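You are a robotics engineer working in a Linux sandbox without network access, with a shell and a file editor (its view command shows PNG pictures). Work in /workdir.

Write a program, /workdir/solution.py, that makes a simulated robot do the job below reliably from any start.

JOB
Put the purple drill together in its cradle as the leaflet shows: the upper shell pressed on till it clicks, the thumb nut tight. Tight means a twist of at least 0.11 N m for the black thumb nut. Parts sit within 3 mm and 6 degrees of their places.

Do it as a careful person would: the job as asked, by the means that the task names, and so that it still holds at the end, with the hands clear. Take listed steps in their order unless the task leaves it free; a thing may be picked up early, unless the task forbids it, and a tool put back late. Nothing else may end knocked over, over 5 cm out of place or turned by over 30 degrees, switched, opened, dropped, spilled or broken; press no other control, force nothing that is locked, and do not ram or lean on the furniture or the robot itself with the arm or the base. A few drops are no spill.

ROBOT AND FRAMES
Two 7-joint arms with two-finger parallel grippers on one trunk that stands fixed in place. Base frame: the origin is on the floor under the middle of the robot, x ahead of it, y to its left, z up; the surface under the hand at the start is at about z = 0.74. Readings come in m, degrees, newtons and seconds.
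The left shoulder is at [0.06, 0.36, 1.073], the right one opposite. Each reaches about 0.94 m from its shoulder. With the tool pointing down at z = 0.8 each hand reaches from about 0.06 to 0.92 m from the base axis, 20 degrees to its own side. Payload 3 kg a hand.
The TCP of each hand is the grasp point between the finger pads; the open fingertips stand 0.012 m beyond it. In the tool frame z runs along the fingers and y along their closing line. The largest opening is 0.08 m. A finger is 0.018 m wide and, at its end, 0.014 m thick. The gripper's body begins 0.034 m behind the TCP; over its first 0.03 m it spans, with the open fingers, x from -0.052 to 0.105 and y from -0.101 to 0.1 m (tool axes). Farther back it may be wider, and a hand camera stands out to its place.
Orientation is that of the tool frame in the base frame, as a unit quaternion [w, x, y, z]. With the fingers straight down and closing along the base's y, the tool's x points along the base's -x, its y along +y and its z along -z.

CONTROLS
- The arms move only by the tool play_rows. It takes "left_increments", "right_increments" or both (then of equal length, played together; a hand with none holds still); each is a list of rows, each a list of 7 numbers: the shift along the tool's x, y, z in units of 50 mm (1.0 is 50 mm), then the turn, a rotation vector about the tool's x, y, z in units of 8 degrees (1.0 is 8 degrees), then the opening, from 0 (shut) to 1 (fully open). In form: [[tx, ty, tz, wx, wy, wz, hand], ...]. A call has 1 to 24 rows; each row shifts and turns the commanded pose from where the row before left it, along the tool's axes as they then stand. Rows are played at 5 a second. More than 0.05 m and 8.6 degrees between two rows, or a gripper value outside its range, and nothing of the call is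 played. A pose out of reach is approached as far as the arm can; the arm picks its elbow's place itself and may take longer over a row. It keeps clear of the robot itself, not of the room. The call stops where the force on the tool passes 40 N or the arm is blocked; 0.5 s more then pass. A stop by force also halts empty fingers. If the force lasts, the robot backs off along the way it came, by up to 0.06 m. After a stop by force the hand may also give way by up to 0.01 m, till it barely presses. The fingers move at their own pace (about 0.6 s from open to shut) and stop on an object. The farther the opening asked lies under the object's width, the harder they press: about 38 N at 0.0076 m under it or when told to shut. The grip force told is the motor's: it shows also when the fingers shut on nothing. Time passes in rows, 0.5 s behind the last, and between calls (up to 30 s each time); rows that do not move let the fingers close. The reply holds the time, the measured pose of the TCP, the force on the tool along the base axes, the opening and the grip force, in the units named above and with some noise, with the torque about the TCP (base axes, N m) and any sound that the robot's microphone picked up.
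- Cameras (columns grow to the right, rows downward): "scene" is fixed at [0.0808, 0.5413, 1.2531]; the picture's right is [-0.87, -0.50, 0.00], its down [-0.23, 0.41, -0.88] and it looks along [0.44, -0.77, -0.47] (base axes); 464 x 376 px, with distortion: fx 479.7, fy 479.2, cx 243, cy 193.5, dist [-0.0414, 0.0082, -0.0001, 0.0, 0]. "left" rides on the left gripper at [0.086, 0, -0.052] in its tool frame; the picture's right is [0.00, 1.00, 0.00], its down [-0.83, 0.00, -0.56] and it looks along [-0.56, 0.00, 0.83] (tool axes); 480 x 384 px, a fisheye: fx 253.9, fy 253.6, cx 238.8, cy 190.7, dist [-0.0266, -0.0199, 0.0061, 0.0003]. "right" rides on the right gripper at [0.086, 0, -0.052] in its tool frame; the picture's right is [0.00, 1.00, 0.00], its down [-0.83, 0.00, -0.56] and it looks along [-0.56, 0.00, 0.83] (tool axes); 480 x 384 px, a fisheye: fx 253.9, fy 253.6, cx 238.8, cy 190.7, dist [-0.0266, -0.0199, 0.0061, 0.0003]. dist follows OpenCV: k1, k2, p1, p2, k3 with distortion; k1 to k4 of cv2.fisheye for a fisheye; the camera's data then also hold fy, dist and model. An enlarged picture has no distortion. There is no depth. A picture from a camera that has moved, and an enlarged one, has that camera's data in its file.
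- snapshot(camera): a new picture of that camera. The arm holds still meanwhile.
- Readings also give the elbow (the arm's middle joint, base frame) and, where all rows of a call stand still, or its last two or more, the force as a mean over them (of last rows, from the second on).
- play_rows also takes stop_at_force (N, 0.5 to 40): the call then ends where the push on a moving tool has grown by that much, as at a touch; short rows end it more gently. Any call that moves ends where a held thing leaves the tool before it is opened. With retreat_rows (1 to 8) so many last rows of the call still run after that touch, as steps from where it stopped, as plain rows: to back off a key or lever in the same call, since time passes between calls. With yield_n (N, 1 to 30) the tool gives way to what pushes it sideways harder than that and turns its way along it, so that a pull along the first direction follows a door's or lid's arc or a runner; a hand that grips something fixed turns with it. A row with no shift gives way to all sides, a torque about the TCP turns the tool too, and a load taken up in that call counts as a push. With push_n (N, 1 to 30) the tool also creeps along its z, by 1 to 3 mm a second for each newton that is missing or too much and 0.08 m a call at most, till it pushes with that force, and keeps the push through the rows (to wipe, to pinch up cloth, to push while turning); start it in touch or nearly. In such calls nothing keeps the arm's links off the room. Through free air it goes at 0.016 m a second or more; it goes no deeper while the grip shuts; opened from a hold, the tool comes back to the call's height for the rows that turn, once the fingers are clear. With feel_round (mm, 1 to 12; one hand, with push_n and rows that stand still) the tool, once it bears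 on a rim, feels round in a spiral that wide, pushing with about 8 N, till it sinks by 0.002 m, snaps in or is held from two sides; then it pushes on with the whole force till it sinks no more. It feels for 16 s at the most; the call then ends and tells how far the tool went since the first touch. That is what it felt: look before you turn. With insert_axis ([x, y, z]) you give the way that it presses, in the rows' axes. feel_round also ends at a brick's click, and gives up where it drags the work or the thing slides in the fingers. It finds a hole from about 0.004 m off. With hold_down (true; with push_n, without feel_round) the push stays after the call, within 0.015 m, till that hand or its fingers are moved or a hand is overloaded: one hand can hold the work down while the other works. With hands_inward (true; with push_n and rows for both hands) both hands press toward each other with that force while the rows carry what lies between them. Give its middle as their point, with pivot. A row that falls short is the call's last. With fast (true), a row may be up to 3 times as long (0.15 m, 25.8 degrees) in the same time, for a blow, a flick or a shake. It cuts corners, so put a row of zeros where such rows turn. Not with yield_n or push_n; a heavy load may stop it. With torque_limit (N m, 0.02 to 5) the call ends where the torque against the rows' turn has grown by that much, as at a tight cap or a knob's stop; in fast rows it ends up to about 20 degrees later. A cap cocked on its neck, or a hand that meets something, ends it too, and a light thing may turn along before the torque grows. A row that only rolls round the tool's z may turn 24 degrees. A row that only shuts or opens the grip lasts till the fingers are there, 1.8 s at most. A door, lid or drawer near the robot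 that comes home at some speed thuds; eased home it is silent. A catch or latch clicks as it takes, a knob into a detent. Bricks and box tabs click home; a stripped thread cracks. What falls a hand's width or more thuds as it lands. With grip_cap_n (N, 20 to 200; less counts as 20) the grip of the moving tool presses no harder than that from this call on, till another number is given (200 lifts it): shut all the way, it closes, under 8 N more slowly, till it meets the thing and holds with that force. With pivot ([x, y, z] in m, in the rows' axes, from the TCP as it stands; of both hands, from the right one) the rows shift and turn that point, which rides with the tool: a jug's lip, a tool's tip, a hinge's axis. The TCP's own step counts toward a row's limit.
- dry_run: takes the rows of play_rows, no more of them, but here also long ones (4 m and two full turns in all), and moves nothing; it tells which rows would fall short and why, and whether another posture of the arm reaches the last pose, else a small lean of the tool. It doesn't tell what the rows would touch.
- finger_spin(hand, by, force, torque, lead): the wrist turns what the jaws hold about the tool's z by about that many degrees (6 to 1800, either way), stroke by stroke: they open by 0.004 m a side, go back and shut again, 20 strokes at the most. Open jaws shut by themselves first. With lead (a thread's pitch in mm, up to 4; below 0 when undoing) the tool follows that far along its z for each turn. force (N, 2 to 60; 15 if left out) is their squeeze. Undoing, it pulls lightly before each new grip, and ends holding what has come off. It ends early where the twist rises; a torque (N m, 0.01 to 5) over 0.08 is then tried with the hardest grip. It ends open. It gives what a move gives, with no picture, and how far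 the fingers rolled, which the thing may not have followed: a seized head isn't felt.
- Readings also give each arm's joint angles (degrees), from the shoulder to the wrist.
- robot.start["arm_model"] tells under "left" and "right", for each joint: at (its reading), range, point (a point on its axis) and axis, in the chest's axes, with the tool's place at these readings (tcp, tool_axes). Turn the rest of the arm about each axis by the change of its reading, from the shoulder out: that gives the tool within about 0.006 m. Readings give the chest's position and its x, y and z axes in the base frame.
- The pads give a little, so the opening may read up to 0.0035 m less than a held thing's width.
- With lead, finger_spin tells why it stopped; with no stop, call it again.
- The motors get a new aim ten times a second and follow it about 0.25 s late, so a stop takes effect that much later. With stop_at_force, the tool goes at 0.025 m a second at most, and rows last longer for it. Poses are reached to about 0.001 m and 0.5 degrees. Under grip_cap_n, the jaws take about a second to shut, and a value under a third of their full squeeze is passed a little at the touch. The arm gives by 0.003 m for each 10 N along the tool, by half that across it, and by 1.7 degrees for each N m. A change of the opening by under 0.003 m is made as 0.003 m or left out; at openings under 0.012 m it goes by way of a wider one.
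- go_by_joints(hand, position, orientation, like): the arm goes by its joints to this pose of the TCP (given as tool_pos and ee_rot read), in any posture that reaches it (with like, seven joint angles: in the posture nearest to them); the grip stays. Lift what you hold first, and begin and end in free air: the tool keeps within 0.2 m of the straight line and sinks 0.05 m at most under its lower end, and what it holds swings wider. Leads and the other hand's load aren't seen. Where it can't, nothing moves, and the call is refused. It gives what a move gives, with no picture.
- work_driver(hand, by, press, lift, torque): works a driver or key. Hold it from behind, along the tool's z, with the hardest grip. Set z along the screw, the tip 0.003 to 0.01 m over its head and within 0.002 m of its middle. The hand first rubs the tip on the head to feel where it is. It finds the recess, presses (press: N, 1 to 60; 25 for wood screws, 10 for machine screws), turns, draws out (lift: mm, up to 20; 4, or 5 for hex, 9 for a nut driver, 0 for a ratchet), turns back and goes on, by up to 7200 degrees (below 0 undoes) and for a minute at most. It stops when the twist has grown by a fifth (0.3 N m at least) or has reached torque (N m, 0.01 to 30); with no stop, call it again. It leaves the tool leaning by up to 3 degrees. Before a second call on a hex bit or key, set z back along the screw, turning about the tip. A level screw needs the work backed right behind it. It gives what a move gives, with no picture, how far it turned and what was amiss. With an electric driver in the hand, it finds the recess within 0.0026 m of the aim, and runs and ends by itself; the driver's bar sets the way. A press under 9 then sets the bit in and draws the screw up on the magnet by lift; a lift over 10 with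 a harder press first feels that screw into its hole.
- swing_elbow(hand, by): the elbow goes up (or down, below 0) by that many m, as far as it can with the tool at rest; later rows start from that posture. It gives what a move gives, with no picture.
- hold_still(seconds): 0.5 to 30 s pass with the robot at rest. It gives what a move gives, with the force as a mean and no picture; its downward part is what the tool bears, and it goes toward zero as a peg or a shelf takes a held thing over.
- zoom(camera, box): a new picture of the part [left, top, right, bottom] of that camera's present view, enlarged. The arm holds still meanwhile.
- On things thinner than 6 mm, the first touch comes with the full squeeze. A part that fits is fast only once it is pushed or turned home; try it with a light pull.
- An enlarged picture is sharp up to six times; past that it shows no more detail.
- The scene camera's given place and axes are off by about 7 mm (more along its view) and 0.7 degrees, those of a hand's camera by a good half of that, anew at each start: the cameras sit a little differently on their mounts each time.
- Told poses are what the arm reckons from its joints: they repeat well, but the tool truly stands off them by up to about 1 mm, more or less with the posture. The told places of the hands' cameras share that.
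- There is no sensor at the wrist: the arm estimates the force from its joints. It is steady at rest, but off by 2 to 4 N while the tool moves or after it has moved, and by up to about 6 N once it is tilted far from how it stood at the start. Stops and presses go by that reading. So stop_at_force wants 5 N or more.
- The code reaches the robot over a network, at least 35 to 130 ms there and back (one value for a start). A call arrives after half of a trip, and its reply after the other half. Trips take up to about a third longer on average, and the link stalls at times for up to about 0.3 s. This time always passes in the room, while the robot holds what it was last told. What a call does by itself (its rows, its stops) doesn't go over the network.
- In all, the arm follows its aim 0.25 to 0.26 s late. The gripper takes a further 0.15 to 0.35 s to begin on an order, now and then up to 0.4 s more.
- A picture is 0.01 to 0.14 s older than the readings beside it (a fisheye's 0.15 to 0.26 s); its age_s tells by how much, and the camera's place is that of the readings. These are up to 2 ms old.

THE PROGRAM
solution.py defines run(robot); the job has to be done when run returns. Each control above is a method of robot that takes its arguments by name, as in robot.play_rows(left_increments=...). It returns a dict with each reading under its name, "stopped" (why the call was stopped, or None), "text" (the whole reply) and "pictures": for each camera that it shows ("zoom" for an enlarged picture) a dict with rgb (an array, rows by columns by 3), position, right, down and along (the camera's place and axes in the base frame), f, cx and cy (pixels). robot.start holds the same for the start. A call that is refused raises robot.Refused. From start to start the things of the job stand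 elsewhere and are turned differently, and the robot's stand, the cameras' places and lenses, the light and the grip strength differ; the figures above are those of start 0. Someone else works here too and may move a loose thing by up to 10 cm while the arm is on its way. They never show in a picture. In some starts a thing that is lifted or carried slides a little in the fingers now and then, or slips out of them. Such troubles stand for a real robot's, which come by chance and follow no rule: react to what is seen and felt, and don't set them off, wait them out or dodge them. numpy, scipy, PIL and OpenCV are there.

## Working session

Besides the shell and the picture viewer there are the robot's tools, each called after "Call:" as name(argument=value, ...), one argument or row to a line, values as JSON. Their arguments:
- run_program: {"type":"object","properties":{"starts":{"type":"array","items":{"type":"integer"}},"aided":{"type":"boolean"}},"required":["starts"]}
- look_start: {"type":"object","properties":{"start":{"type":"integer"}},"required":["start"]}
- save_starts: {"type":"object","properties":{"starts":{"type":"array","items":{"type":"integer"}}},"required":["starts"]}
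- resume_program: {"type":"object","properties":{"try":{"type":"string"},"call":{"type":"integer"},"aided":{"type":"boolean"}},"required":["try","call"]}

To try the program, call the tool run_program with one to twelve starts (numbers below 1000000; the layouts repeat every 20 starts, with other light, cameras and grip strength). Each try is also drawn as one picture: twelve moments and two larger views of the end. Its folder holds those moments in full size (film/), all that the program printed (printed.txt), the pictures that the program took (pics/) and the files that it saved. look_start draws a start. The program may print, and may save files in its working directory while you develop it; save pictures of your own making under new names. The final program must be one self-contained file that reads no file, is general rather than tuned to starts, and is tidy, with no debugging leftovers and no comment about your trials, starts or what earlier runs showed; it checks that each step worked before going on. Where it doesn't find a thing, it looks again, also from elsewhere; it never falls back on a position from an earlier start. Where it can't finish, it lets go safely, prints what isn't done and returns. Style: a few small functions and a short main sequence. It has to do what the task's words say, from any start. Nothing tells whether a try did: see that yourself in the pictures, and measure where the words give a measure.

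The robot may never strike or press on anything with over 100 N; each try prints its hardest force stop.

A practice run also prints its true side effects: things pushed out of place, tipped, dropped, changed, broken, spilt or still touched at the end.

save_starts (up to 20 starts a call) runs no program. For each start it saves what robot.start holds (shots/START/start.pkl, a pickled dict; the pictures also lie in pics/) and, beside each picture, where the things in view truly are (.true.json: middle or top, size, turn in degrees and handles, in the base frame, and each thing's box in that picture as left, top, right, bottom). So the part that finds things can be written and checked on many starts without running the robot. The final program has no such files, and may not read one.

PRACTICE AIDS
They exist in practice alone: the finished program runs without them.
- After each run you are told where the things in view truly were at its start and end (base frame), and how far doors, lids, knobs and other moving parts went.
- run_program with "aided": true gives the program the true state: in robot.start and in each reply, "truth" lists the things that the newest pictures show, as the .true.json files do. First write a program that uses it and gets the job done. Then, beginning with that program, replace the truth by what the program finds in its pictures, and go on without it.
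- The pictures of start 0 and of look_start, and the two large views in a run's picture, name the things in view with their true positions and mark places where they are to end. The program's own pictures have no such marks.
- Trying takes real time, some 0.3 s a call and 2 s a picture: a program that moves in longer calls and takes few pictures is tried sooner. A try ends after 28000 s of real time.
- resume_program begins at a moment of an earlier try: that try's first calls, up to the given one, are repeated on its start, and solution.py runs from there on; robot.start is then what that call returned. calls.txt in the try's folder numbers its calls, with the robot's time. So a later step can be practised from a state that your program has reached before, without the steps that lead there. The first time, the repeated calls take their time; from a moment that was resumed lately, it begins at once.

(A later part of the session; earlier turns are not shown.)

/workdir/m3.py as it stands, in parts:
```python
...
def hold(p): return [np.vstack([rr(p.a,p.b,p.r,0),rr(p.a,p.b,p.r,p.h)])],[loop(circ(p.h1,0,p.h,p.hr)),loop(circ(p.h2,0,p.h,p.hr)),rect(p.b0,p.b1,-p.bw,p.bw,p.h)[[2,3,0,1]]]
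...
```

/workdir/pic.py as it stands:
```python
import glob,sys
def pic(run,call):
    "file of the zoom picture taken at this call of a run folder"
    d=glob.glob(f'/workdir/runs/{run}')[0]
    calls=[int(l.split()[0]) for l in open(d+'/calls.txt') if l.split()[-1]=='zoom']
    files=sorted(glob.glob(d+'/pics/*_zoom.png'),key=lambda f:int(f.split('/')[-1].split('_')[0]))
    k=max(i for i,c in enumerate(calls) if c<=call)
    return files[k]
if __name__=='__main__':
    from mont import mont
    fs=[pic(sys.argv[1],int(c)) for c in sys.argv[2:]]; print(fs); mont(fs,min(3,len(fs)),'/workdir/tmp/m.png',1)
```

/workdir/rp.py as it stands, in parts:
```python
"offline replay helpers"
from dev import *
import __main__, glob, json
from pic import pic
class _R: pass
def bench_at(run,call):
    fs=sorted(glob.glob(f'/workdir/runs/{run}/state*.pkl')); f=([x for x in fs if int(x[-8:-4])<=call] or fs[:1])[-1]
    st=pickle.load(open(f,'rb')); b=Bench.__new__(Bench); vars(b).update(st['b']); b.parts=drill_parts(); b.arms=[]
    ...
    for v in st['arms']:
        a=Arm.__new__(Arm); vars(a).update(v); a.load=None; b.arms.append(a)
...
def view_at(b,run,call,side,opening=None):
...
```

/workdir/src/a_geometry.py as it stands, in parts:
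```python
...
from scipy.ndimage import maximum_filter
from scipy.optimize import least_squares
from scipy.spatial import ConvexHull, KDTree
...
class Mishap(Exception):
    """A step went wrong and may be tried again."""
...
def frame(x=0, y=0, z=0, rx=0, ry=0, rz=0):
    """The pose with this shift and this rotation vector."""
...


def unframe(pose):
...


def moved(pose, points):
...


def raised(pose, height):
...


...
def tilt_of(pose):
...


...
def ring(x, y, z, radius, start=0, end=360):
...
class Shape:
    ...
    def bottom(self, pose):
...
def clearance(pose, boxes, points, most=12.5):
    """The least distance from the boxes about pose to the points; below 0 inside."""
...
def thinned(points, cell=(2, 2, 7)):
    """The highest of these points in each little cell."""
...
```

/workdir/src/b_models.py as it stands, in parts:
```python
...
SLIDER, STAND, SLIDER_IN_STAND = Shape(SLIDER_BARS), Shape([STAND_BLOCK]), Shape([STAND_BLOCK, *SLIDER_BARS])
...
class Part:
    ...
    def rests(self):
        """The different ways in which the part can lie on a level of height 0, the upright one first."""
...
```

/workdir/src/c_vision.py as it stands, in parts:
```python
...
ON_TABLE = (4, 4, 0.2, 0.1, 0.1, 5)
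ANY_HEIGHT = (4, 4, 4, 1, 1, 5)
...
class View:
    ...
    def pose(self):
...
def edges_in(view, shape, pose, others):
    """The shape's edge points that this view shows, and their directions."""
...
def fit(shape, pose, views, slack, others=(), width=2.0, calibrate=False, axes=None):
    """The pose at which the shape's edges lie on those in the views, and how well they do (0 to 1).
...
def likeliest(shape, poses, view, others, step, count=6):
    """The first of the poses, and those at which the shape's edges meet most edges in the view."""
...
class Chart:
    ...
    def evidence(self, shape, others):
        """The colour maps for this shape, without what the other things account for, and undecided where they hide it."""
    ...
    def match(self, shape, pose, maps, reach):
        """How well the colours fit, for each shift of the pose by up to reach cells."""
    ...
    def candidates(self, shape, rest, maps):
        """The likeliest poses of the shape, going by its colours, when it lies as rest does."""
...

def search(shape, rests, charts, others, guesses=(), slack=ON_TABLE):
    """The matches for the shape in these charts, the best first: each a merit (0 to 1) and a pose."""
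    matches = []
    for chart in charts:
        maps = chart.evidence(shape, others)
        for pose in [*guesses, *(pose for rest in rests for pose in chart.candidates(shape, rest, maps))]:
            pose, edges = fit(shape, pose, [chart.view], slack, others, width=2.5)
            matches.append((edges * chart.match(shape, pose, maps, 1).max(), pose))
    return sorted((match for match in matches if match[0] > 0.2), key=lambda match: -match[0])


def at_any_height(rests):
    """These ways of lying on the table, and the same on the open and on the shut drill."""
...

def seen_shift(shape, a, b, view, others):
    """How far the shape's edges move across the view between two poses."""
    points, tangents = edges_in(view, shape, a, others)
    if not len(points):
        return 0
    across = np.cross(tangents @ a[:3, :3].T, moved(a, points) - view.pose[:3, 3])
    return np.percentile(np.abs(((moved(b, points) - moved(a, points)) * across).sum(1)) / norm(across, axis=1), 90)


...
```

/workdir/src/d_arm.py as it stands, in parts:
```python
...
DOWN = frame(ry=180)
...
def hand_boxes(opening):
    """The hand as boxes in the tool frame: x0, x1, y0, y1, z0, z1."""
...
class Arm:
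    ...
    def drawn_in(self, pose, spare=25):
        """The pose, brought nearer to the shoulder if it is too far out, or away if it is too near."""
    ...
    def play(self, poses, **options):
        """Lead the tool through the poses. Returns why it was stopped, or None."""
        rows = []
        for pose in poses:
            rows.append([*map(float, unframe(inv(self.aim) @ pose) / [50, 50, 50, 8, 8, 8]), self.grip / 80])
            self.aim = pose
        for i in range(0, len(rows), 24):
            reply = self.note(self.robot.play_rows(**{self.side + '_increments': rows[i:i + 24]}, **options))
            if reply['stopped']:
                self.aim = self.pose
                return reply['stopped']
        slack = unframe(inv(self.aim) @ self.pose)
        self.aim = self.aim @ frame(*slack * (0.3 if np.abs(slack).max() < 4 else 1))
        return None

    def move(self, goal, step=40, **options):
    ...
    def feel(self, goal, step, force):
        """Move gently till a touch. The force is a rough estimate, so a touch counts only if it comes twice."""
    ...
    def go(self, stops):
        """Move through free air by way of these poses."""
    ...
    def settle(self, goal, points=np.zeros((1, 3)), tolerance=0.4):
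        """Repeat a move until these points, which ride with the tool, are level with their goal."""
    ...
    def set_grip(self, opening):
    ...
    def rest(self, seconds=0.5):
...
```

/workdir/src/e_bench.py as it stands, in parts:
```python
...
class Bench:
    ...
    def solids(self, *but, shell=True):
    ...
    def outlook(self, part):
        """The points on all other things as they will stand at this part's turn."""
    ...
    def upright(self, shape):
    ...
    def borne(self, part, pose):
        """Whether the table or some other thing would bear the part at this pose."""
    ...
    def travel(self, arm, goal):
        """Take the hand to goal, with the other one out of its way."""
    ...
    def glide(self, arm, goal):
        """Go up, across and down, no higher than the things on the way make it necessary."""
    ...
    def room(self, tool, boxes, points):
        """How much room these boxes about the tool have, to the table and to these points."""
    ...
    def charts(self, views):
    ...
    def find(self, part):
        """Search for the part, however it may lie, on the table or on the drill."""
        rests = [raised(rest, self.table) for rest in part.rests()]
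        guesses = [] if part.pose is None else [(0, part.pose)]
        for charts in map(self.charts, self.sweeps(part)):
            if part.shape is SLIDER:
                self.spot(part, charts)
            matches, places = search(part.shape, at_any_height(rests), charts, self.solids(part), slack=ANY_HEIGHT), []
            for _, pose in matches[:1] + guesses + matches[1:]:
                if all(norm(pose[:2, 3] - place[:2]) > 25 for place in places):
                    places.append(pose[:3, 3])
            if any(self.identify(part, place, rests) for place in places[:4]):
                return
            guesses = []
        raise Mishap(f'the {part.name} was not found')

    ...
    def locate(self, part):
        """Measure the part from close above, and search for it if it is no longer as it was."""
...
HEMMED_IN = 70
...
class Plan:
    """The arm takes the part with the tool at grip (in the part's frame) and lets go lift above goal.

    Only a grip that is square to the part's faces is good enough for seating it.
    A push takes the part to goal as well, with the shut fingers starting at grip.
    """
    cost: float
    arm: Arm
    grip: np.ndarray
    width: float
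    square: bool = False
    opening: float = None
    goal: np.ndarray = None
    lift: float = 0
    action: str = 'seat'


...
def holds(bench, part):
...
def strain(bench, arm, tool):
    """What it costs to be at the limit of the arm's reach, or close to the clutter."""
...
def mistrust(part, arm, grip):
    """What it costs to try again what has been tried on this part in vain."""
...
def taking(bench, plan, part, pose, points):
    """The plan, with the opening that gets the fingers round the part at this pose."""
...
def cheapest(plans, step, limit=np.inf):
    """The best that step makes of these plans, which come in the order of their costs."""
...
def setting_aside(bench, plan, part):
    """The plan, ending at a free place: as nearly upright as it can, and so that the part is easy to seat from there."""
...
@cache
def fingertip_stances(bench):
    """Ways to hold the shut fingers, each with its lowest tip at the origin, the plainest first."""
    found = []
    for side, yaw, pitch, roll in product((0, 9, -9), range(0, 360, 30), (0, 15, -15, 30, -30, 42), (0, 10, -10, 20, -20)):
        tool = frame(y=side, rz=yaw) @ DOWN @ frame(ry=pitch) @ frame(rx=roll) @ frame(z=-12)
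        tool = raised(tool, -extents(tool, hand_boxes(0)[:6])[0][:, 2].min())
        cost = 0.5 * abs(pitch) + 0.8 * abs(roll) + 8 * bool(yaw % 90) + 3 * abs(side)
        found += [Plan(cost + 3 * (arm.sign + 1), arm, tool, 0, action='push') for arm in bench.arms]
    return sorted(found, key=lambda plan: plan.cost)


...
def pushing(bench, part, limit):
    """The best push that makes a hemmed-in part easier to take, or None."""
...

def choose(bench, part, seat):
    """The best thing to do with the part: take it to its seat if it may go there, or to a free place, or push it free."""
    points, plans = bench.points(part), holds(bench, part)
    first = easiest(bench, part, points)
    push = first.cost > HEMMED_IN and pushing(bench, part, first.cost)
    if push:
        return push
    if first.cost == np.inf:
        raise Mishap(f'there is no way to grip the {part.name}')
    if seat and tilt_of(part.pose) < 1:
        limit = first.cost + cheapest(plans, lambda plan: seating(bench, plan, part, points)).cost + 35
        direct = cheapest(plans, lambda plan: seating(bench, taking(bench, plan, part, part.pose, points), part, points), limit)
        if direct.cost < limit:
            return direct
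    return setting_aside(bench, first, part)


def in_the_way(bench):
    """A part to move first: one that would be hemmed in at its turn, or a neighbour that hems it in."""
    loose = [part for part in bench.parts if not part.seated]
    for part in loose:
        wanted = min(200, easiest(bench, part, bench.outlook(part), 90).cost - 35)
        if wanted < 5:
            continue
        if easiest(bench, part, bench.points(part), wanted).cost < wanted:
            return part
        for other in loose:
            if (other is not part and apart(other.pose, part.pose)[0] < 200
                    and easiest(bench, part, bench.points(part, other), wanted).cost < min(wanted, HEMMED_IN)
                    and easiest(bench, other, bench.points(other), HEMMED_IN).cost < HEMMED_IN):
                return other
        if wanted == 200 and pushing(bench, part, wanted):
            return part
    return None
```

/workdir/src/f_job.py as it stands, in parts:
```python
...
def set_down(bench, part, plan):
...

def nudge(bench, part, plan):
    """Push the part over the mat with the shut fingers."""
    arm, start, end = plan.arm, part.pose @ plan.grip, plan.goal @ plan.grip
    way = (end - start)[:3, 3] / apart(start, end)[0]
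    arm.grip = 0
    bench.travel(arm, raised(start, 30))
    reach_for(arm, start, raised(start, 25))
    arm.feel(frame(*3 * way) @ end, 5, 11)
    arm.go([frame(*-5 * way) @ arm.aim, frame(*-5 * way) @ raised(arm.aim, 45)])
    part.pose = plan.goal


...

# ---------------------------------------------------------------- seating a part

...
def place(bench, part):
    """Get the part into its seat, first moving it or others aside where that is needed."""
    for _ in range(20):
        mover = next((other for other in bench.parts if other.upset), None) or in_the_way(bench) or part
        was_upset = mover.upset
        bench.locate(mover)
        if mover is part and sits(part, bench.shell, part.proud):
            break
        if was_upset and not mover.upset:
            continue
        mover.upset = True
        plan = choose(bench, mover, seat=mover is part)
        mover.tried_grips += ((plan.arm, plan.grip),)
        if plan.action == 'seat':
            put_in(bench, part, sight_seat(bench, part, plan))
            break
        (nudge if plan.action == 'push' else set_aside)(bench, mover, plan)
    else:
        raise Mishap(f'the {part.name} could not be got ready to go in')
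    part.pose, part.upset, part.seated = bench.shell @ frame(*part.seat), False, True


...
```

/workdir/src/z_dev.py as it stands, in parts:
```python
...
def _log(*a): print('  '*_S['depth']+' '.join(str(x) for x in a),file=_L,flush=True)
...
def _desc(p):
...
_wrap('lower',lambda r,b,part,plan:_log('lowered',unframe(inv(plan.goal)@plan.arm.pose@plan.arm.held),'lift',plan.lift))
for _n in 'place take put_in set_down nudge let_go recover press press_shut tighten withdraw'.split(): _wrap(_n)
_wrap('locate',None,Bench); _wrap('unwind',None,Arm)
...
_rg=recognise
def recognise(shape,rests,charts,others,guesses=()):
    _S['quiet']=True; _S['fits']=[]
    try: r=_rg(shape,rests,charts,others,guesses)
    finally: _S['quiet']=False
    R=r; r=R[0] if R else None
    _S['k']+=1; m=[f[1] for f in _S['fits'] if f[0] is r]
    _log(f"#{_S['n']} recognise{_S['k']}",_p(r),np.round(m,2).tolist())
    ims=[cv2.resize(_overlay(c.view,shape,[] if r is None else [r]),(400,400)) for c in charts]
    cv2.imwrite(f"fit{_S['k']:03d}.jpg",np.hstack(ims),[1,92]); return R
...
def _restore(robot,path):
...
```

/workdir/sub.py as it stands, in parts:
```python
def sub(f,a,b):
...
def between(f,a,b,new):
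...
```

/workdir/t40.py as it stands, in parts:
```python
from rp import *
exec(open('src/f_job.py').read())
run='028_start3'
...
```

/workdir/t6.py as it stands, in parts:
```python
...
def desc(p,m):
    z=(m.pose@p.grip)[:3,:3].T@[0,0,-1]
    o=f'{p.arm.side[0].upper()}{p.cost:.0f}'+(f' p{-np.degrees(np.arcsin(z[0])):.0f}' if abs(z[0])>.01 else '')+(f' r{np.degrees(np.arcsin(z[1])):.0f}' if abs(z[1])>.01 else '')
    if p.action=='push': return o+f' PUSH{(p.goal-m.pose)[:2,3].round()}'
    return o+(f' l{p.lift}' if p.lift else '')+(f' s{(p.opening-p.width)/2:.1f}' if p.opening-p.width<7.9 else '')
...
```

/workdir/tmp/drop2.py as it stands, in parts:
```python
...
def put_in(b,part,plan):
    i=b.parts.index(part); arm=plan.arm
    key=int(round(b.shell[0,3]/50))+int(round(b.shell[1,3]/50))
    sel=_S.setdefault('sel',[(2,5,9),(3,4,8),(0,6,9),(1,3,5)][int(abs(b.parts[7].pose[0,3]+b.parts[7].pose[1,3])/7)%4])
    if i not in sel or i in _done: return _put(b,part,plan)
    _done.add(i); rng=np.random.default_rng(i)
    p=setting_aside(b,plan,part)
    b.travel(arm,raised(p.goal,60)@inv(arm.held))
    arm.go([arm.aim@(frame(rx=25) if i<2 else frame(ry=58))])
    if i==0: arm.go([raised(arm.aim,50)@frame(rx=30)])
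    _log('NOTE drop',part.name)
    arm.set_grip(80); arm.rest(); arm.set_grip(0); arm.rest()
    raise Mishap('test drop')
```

```bash
cd /workdir && cp -r src src_bak6 && cat sub.py && python - <<'EOF'
from sub import *
s=open('src/e_bench.py').read()
a=s.index('@cache\ndef fingertip_stances'); b=s.index('def choose(')
s=s[:a]+'''def touching(bench, plan, pose, points):
    """What it costs to rest the shut fingers on the part at this pose."""
    tool = pose @ plan.grip
    return strain(bench, plan.arm, tool) if bench.room(tool, hand_boxes(0), points) > 2.5 else np.inf


def fingertip_stances(bench, part, points):
    """Every way to rest the shut fingers on top of the part's middle, the easiest first."""
    body, found = moved(part.pose, part.shape.skin), []
    middle = body.mean(0)[:2]
    top = body[norm(body[:, :2] - middle, axis=1) < 7, 2].max()
    for yaw, pitch, roll in product(range(0, 360, 15), (0, 12, -12, 24, -24, 36), (0, 10, -10, 20, -20)):
        tool = frame(*middle, top, rz=yaw) @ DOWN @ frame(ry=pitch) @ frame(rx=roll)
        grip = inv(part.pose) @ tool @ frame(*np.sign(tool[2, :2].round(3)) * (9, 14), -12)
        if clearance(grip, hand_boxes(0), part.shape.skin, 1) > -1:
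            for arm in bench.arms:
                plan = Plan(abs(pitch) + 1.5 * abs(roll) + 3 * (arm.sign + 1), arm, grip, 0, action='drag')
                cost = touching(bench, plan, part.pose, points) + mistrust(part, arm, grip)
                found.append(replace(plan, cost=plan.cost + cost))
    return sorted(found, key=lambda plan: plan.cost)


def drawing(bench, plan, part, shift, points):
    """The plan, with the fingers drawing the part along by this shift."""
    path = [frame(*share * shift) @ part.pose for share in (0.25, 0.5, 0.75, 1)]
    return replace(plan, cost=plan.cost + max(touching(bench, plan, pose, points) for pose in path), goal=path[-1])


def dragging(bench, part, limit):
    """The best drag that makes a hemmed-in part easier to take, or None."""
    if part.shape.bottom(part.pose) > bench.table + 1.5:
        return None
    points, later, best = bench.points(part), bench.outlook(part), Plan(min(limit, 200), None, None, 0)
    stances = fingertip_stances(bench, part, points)
    body = thinned(moved(part.pose, part.shape.skin), (4, 4, 500))[:, :2]
    obstacles = np.vstack([points, bench.clutter])
    obstacles = KDTree(obstacles[obstacles[:, 2] > part.shape.bottom(part.pose) + 3, :2])
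    gap = min(4, obstacles.query(body)[0].min() - 1.5)
    axis = part.pose[:2, np.abs(part.pose[2, :3]).argmin()]
    heading = np.degrees(np.arctan2(axis[1], axis[0]))
    for distance, way in product((20, 40, 65, 100, 150), ring(0, 0, 0, 1, heading, heading + 360)[:-1:2, :2]):
        if any(obstacles.query(body + gone * way)[0].min() < gap for gone in range(5, distance + 6, 5)):
            continue
        drag = cheapest(stances, lambda plan: drawing(bench, plan, part, distance * way, points), 2 * best.cost)
        cost = 0.5 * drag.cost + 0.15 * distance
        if cost < best.cost and drag.goal[0, 3] > 400:
            cost += cheapest(holds(bench, part)[::3], lambda plan: taking(bench, plan, part, drag.goal, later),
                             min(best.cost - cost, 70)).cost
            best = min(best, replace(drag, cost=cost), key=lambda plan: plan.cost)
    return best if best.arm else None


'''+s[b:]
s=s.replace("A push takes the part to goal as well, with the shut fingers starting at grip.","A drag takes the part to goal as well, with the shut fingers resting on it at grip.")
s=s.replace('''    push = first.cost > HEMMED_IN and pushing(bench, part, first.cost)
    if push:
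        return push
''','''    drag = first.cost > HEMMED_IN and dragging(bench, part, first.cost)
    if drag:
        return drag
''').replace("or push it free.","or drag it free.").replace("and pushing(bench, part, wanted)","and dragging(bench, part, wanted)")
open('src/e_bench.py','w').write(s)
s=open('src/f_job.py').read()
a=s.index('def nudge('); b=s.index('# ---------------------------------------------------------------- seating')
s=s[:a]+'''def drag(bench, part, plan):
    """Draw the part over the mat with the shut fingers resting on top of it."""
    arm, start = plan.arm, part.pose @ plan.grip
    arm.grip = 0
    bench.travel(arm, raised(start, 30))
    arm.settle(raised(start, 6))
    if not arm.feel(raised(start, -6), 1, 6):
        raise Mishap(f'the fingers did not meet the {part.name}')
    arm.go([raised(arm.aim, -1)])
    arm.feel(plan.goal @ inv(part.pose) @ arm.aim, 4, 12)
    arm.go([raised(arm.aim, 45)])
    part.pose = plan.goal


def recover(bench):
    """Lift the hands clear of the table, and put down what they still hold."""
    for arm in bench.arms:
        arm.rest()
        part, arm.aim = arm.load, arm.pose
        if part:
            part.pose = frame(*(arm.pose @ arm.held)[:2, 3]) @ bench.upright(part.shape)
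        arm.move(raised(arm.aim, max(0, bench.table + 130 - arm.aim[2, 3])))
        arm.rest(1)
        arm.load, arm.width = part if arm.opening > 2 else None, arm.opening
        if arm.load:
            set_down(bench, part, setting_aside(bench, Plan(0, arm, inv(arm.held), arm.opening + 1), part))


'''+s[b:]
s=s.replace("(nudge if plan.action == 'push' else set_aside)","(drag if plan.action == 'drag' else set_aside)")
open('src/f_job.py','w').write(s)
EOF
sed -i 's/set_down nudge let_go/set_down drag let_go/' src/z_dev.py; sed -i "s/p.action=='push'/p.action=='drag'/; s/PUSH/DRAG/" t6.py; sed -i "s/' push '/' drag '/" sm
cat > tmp/drag2.py <<'EOF'

def _resume(robot):
    b=_restore(robot,'/workdir/runs/029_start23/state0119.pkl')
    for a in b.arms: a.rest(); a.aim=a.pose
    for part in b.parts:
        if part.shape is SLIDER: continue
        for k in (0,1):
            b.locate(part); was=part.pose; points=b.points(part)
            body=thinned(moved(part.pose,part.shape.skin),(4,4,500))[:,:2]; ob=KDTree(np.vstack([points,b.clutter])[:,:2])
            way=max((s*part.pose[:2,k] for s in (1,-1)),key=lambda w:ob.query(body+30*w)[0].min())
            if ob.query(body+30*way)[0].min()<4: continue
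            st=fingertip_stances(b,part,points)
            if b.parts.index(part)%2==1 and k==0: st=[p for p in st if tilt_of(p.grip)<160]
            plan=cheapest(st,lambda p:drawing(b,p,part,30*way,points))
            if plan.arm is None: continue
            _log('NOTE',part.name,k,_desc(plan))
            try: drag(b,part,plan)
            except Mishap as e: recover(b)
            b.locate(part); _log('NOTE result',unframe(inv(was)@part.pose))
EOF
ls runs/029_start23/state*; ./mk tmp/drag2.py; (OMP_NUM_THREADS=1 nohup python t6.py 19 16 18 1 11 12 > tmp/t6a.txt 2>&1 &)
```

```text
def sub(f,a,b):
    f='/workdir/src/'+[x for x in __import__('os').listdir('/workdir/src') if x.startswith(f)][0]
    s=open(f).read(); assert s.count(a)==1,(f,a,s.count(a)); open(f,'w').write(s.replace(a,b))
def between(f,a,b,new):
    f='/workdir/src/'+[x for x in __import__('os').listdir('/workdir/src') if x.startswith(f)][0]
    s=open(f).read(); i=s.index(a); j=s.index(b,i) if b else len(s); open(f,'w').write(s[:i]+new+s[j:])
runs/029_start23/state0119.pkl
runs/029_start23/state0179.pkl
runs/029_start23/state0251.pkl
runs/029_start23/state0300.pkl
runs/029_start23/state0339.pkl
runs/029_start23/state0398.pkl
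runs/029_start23/state0446.pkl
runs/029_start23/state0494.pkl
runs/029_start23/state0555.pkl
runs/029_start23/state0613.pkl
runs/029_start23/state0657.pkl
```

Call:
resume_program(
  try="029_start23",
  call=119,
  aided=true,
)

```text
start 23: the program ran to its end; ended at 914 s after 421 calls; force stops 0; side effects: none; picture: runs/031_start23/film.png
truly, at the start (base frame, m): drill motor middle [0.559, 0.036, 0.758], turned 0.0 degrees; drill gearbox middle [0.893, -0.355, 0.762], turned -142.0 degrees; trigger switch middle [0.693, -0.386, 0.752], turned -165.0 degrees; speed control board middle [0.479, -0.321, 0.751], turned -113.0 degrees; contact block middle [0.596, -0.175, 0.751], turned 159.0 degrees; work light middle [0.575, -0.233, 0.75], turned -115.0 degrees; direction slider middle [0.544, -0.052, 0.769], turned -82.0 degrees; bit holder middle [0.777, -0.313, 0.746], turned 122.0 degrees; upper drill shell middle [0.686, 0.203, 0.755], turned 28.0 degrees; black thumb nut middle [0.675, -0.284, 0.749], turned -54.0 degrees; slider stand middle [0.544, -0.052, 0.752], turned -82.0 degrees; lower drill shell middle [0.771, -0.003, 0.79], turned -90.0 degrees; battery cell middle [0.688, 0.393, 0.766], turned 90.0 degrees; battery cell middle [0.742, 0.393, 0.766], turned 90.0 degrees; battery cell middle [0.688, 0.447, 0.766], turned 90.0 degrees; cell stand middle [0.715, 0.42, 0.748], turned -90.0 degrees
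truly, at the end (base frame, m): drill motor middle [0.547, 0.044, 0.758], turned -2.0 degrees; drill gearbox middle [0.937, -0.362, 0.762], turned -134.0 degrees; trigger switch middle [0.671, -0.413, 0.752], turned -165.0 degrees; speed control board middle [0.511, -0.311, 0.751], turned -114.0 degrees; contact block middle [0.562, -0.184, 0.751], turned 160.0 degrees; work light middle [0.587, -0.272, 0.75], turned -114.0 degrees; direction slider middle [0.544, -0.052, 0.769], turned -82.0 degrees; bit holder middle [0.768, -0.353, 0.746], turned 122.0 degrees; upper drill shell middle [0.682, 0.232, 0.755], turned 28.0 degrees; black thumb nut middle [0.691, -0.244, 0.749], turned -54.0 degrees; slider stand middle [0.544, -0.052, 0.752], turned -82.0 degrees; lower drill shell middle [0.771, -0.003, 0.79], turned -90.0 degrees; battery cell middle [0.688, 0.447, 0.766], turned 90.0 degrees; battery cell middle [0.688, 0.393, 0.766], turned 90.0 degrees
```

```bash
cd /workdir && grep "NOTE\|!!\|STOP: the" runs/031_start23/log.txt | sed 's/^ *//; s/  */ /g; s/goal.*//; s/play_rows//; s/STOP.*F \[/F [/; s/ pos.*//' | cut -c1-120; cat tmp/t6a.txt
```

```text
NOTE gearbox 0 right cost 41 pitch -36 roll -0 w 0 open 0 lift 0 drag 
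#132  {'stop_at_force': 6} F [0.4, -1.9, 3.8]
#133  {'stop_at_force': 6} F [0.4, -2.1, 4.2]
NOTE result [-29.2 0.4 -0. 0. 0. -0.2]
NOTE gearbox 1 right cost 54 pitch -36 roll -0 w 0 open 0 lift 0 drag 
#153  {'stop_at_force': 6} F [1.1, -1.5, 2.6]
#154  {'stop_at_force': 6} F [1.2, -1.5, 3.1]
NOTE result [-1.1 31.8 0.1 -0. -0. 7.8]
NOTE motor 0 right cost 24 pitch -24 roll 0 w 0 open 0 lift 0 drag 
#172  {'stop_at_force': 6} F [-0.8, 0.8, -0.2]
#173  {'stop_at_force': 6} F [-1.0, 0.8, -0.1]
NOTE result [-15.7 0.6 0. -0. -0. -0.3]
NOTE motor 1 right cost 0 pitch 0 roll 0 w 0 open 0 lift 0 drag 
#195  {'stop_at_force': 6} F [-0.5, 0.8, 2.0]
#196  {'stop_at_force': 6} F [-0.6, 0.5, 1.4]
NOTE result [ 3.7 7.6 -0. -0. -0. -2.2]
NOTE trigger switch 0 right cost 0 pitch -0 roll 0 w 0 open 0 lift 0 drag 
#235  {'stop_at_force': 6} F [0.0, 0.3, 1.2]
#236  {'stop_at_force': 6} F [0.1, 0.3, 1.1]
NOTE result [29. 0.4 0. 0. 0. 0.1]
NOTE trigger switch 1 right cost 0 pitch -0 roll 0 w 0 open 0 lift 0 drag 
#254  {'stop_at_force': 6} F [-0.3, -0.5, 0.5]
#255  {'stop_at_force': 6} F [-0.3, -0.7, 0.8]
NOTE result [-0.5 19.8 -0.1 0. -0. 0.1]
NOTE speed board 0 right cost 0 pitch -0 roll 0 w 0 open 0 lift 0 drag 
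#273  {'stop_at_force': 6} F [0.1, 0.6, 1.0]
#274  {'stop_at_force': 6} F [0.1, 0.6, 0.9]
NOTE result [21.1 0.7 -0. -0. -0. -0.8]
NOTE speed board 1 right cost 0 pitch 0 roll -0 w 0 open 0 lift 0 drag 
#294  {'stop_at_force': 6} F [-0.5, 0.0, 1.8]
#295  {'stop_at_force': 6} F [-0.5, 0.0, 1.7]
NOTE result [ 0.2 -26.7 -0.1 0. -0. -1.1]
NOTE work light 0 right cost 24 pitch -24 roll 0 w 0 open 0 lift 0 drag 
#313  {'stop_at_force': 6} F [-1.2, 0.4, 0.3]
#314  {'stop_at_force': 6} F [-1.2, 0.2, 0.0]
NOTE result [29.4 -0.4 -0. -0. -0. 0.5]
NOTE work light 1 right cost 0 pitch 0 roll -0 w 0 open 0 lift 0 drag 
#332  {'stop_at_force': 6} F [-0.6, 1.0, -0.3]
#333  {'stop_at_force': 6} F [-0.7, 0.4, -0.4]
NOTE result [ 0.5 28.5 0. -0. -0. 0.7]
NOTE contact block 0 right cost 0 pitch 0 roll 0 w 0 open 0 lift 0 drag 
#352  {'stop_at_force': 6} F [-1.0, 0.6, 1.4]
#353  {'stop_at_force': 6} F [-1.2, 0.5, 1.7]
NOTE result [30.3 -0.3 -0. 0. -0. 0.5]
NOTE contact block 1 right cost 0 pitch 0 roll -0 w 0 open 0 lift 0 drag 
#377  {'stop_at_force': 6} F [1.4, -0.2, 1.4]
#378  {'stop_at_force': 6} F [1.5, -0.2, 1.0]
NOTE result [-1.1 21.1 0. -0. -0. 0. ]
NOTE upper shell 0 left cost 30 pitch -24 roll 0 w 0 open 0 lift 0 drag 
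#400  {'stop_at_force': 6} F [-0.2, -0.2, 1.7]
#401  {'stop_at_force': 6} F [0.1, -0.2, 0.8]
#403  {'stop_at_force': 12} F [-0.3, 1.3, 2.9]
#404  {'stop_at_force': 12} F [0.2, -0.4, 4.5]
NOTE result [ 9.7 -1. -0.1 -0. 0. 0.8]
NOTE upper shell 1 left cost 6 pitch 0 roll -0 w 0 open 0 lift 0 drag 
#446  {'stop_at_force': 6} F [-0.8, 0.7, 0.2]
#447  {'stop_at_force': 6} F [-0.9, 0.6, 0.2]
NOTE result [-0.4 28. 0. -0. 0. 0.3]
NOTE bit holder 0 right cost 0 pitch 0 roll 0 w 0 open 0 lift 0 drag 
#470  {'stop_at_force': 6} F [0.1, -0.6, 0.5]
#471  {'stop_at_force': 6} F [0.2, -0.3, 0.3]
NOTE result [-28.1 -0.2 0. 0. -0. 0. ]
NOTE bit holder 1 right cost 0 pitch 0 roll 0 w 0 open 0 lift 0 drag 
#490  {'stop_at_force': 6} F [-0.7, -1.2, 0.8]
#491  {'stop_at_force': 6} F [-0.7, -1.6, 1.1]
NOTE result [-0.4 28.3 0. 0. -0. 0.2]
NOTE thumb nut 0 right cost 24 pitch -24 roll 0 w 0 open 0 lift 0 drag 
#510  {'stop_at_force': 6} F [-0.7, -0.5, -1.4]
#511  {'stop_at_force': 6} F [-0.9, -0.8, -1.3]
NOTE result [ 27.6 -0.5 0. 0. -0. -72. ]
NOTE thumb nut 1 right cost 0 pitch -0 roll 0 w 0 open 0 lift 0 drag 
#530  {'stop_at_force': 6} F [-0.7, -0.8, 0.7]
#531  {'stop_at_force': 6} F [-0.5, -1.1, 1.2]
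NOTE result [ 0.2 -25.4 0. 0. 0. -80. ]
19|gea R73 p36 DRAG[ -5. -65.] >> gea R43 r18 >> |mot R54 r12 l13||||lig R33 >> |||hol R27 p6| 42s
16|hol R24 >> nut R18 >> gea R61 p11 r18 l12||||boa R93 p24 r9 DRAG[ -10. -150.] >> boa R35 p30 >> ||||| 56s
18|boa L39 p-6 >> lig R66 p24 DRAG[  39. -145.] >> gea R1 >> |mot L35 p-18 l10||||lig R30 p-18 >> |||| 49s
 1|lig R2 >> blo R33 p-24 DRAG[-96. -29.] >> ||||||||| 34s
11|nut R7 p-6 >> ||||boa R66 p24 DRAG[   0. -100.] >> boa R39 p24 >> ||blo L14 p-6 >> ||| 47s
12|lig R45 p24 r-9 DRAG[-62. -20.] >> gea R18 p-24 >> gea R37 r12 l7|mot R4 >> mot L74 p-6 r-18 l17|swi R29 p-12 l3|sli R28 p-24 l3||||||nut R32 p-12 114s
```

```bash
cd /workdir && python - <<'EOF'
from sub import *
sub('f',"""    arm.go([raised(arm.aim, -1)])
    arm.feel(plan.goal @ inv(part.pose) @ arm.aim, 4, 12)""","""    arm.go([raised(arm.aim, -2)])
    arm.feel(plan.goal @ inv(part.pose) @ arm.aim, 4, 15)""")
sub('a',"from scipy.optimize import least_squares","from scipy.optimize import least_squares, minimize")
between('c','def recognise(','def seen_shift','''def colour_fit(shape, pose, charts, maps):
    """The pose near this one at which the shape's colours fit best in all the charts."""
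    def changed(v):
        return frame(*v[:3]) @ pose @ frame(0, 0, 0, *v[3:])

    def misfit(v):
        return -np.mean([chart.match(shape, changed(v), colours, 0) for chart, colours in zip(charts, maps)])

    steps = np.vstack([np.zeros(6), np.diag([6, 6, -12, 25, 20, 12])])
    return changed(minimize(misfit, steps[0], method='Nelder-Mead', bounds=[(-60, 60)] * 6,
                            options={'initial_simplex': steps, 'xatol': 1.5, 'fatol': 0.005, 'maxfev': 150}).x)


def level_starts(shape, rests, charts, others):
    """Likely poses of the shape, if it lies level at some height."""
    for rest in rests:
        for _, pose in search(shape, at_any_height([rest]), charts[:1], others, slack=ANY_HEIGHT)[:4]:
            ray = charts[0].eye - pose[:3, 3]
            along = [frame(*ray / ray[2] * rise) @ pose for rise in sorted(range(-24, 25), key=abs)]
            yield from likeliest(shape, along, charts[1].view, others, 2, count=2)


def leaning_starts(shape, rests, charts, others):
    """Likely poses of the shape, if it leans on something."""
    maps = [chart.evidence(shape, others) for chart in charts]
    poses = [pose for rest in at_any_height(rests) for pose in charts[0].candidates(shape, rest, maps[0])]
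    for pose in sorted(poses, key=lambda pose: -charts[0].match(shape, pose, maps[0], 0).max())[:16]:
        pose = colour_fit(shape, pose, charts, maps)
        yield from (pose @ frame(rx=roll) for roll in (0, 20, -20, 40, -40))


def recognise(shape, rests, charts, others, guesses=()):
    """The poses that fit a shape which may lie anyhow, the best first. The first chart is from above, the others at a slant."""
    views, found = [chart.view for chart in charts], []
    for start in *guesses, *level_starts(shape, rests, charts, others), *leaning_starts(shape, rests, charts, others):
        pose, merit = fit(shape, start, views, (4, 4, 4, 10, 10, 10), others, width=2.5)
        if merit > 0.38:
            edges = sum(len(edges_in(view, shape, pose, others)[0]) for view in views)
            found.append((np.sqrt(edges) * (merit - 0.33), pose))
    return [pose for _, pose in sorted(found, key=lambda match: -match[0])]


''')
sub('c','def search(shape, rests, charts, others, guesses=(), slack=ON_TABLE):','def search(shape, rests, charts, others, guesses=(), slack=ON_TABLE, least=0.2):')
sub('c','if match[0] > 0.2)','if match[0] > least)')
sub('e',"""            matches, places = search(part.shape, at_any_height(rests), charts, self.solids(part), slack=ANY_HEIGHT), []
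""","""            matches = search(part.shape, at_any_height(rests), charts, self.solids(part), slack=ANY_HEIGHT, least=0.12)
            places = []
""")
EOF
cat > tmp/drop3.py <<'EOF'

_lower=lower; _done=set()
def lower(b,part,plan):
    i=b.parts.index(part); arm=plan.arm
    k=_S.setdefault('key',int(b.shell[0,3]+b.shell[1,3]+b.parts[9].pose[0,3]))
    sel=[(0,2,5,8),(1,3,6,9),(0,4,7,9),(1,2,4,6)][k%4]
    if i not in sel or i in _done: return _lower(b,part,plan)
    _done.add(i); rng=np.random.default_rng(i+k)
    a=rng.uniform(0,6.28); r=rng.uniform(15,50)
    goal=frame(r*np.cos(a),r*np.sin(a),15+(20 if i==7 else 0))@arm.aim@frame(rz=rng.uniform(-25,25))
    b.glide(arm,arm.drawn_in(goal))
    _log('NOTE drop',part.name)
    arm.set_grip(80); arm.rest(); arm.set_grip(0); arm.rest()
    raise Mishap('test drop')
EOF
./mk tmp/drop3.py; cat > t44.py <<'EOF'
from rp import *
b=bench_at('029_start24',321); part=b.parts[0]; others=b.solids(part)
V=[view_at(b,'029_start24',c,'r',60) for c in (312,317,321)]
t0=time.time(); P=recognise(part.shape,[raised(r,b.table) for r in part.rests()],b.charts(V),others); print(time.time()-t0)
for p in P[:6]: print(p[:3,3].round(1),p[2,:3].round(2),b.borne(part,p))
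part.pose=P[0]; part.upset=True
t0=time.time(); p=choose(b,part,False); print(p.cost,p.action,unframe(p.grip).round(),unframe(p.goal).round(),time.time()-t0)
EOF
OMP_NUM_THREADS=1 python t44.py
```

```text
28.09290885925293
[793.1 -75.2 776.8] [-0.36  0.93  0.05] True
[793.1 -75.2 776.9] [-0.36  0.61  0.7 ] True
[793.1 -75.2 777. ] [-0.36  0.72  0.59] True
[793.1 -75.2 776.7] [-0.36  0.67  0.65] True
[793.1 -75.2 776.9] [-0.36 -0.03  0.93] True
[793.1 -75.2 776.9] [-0.36  0.92  0.16] True
30.138343664165244 set down [ 30.   7.   3. 114.  11.  17.] [ 500. -320.  768.   22.  -38. -124.] 2.2695558071136475
```

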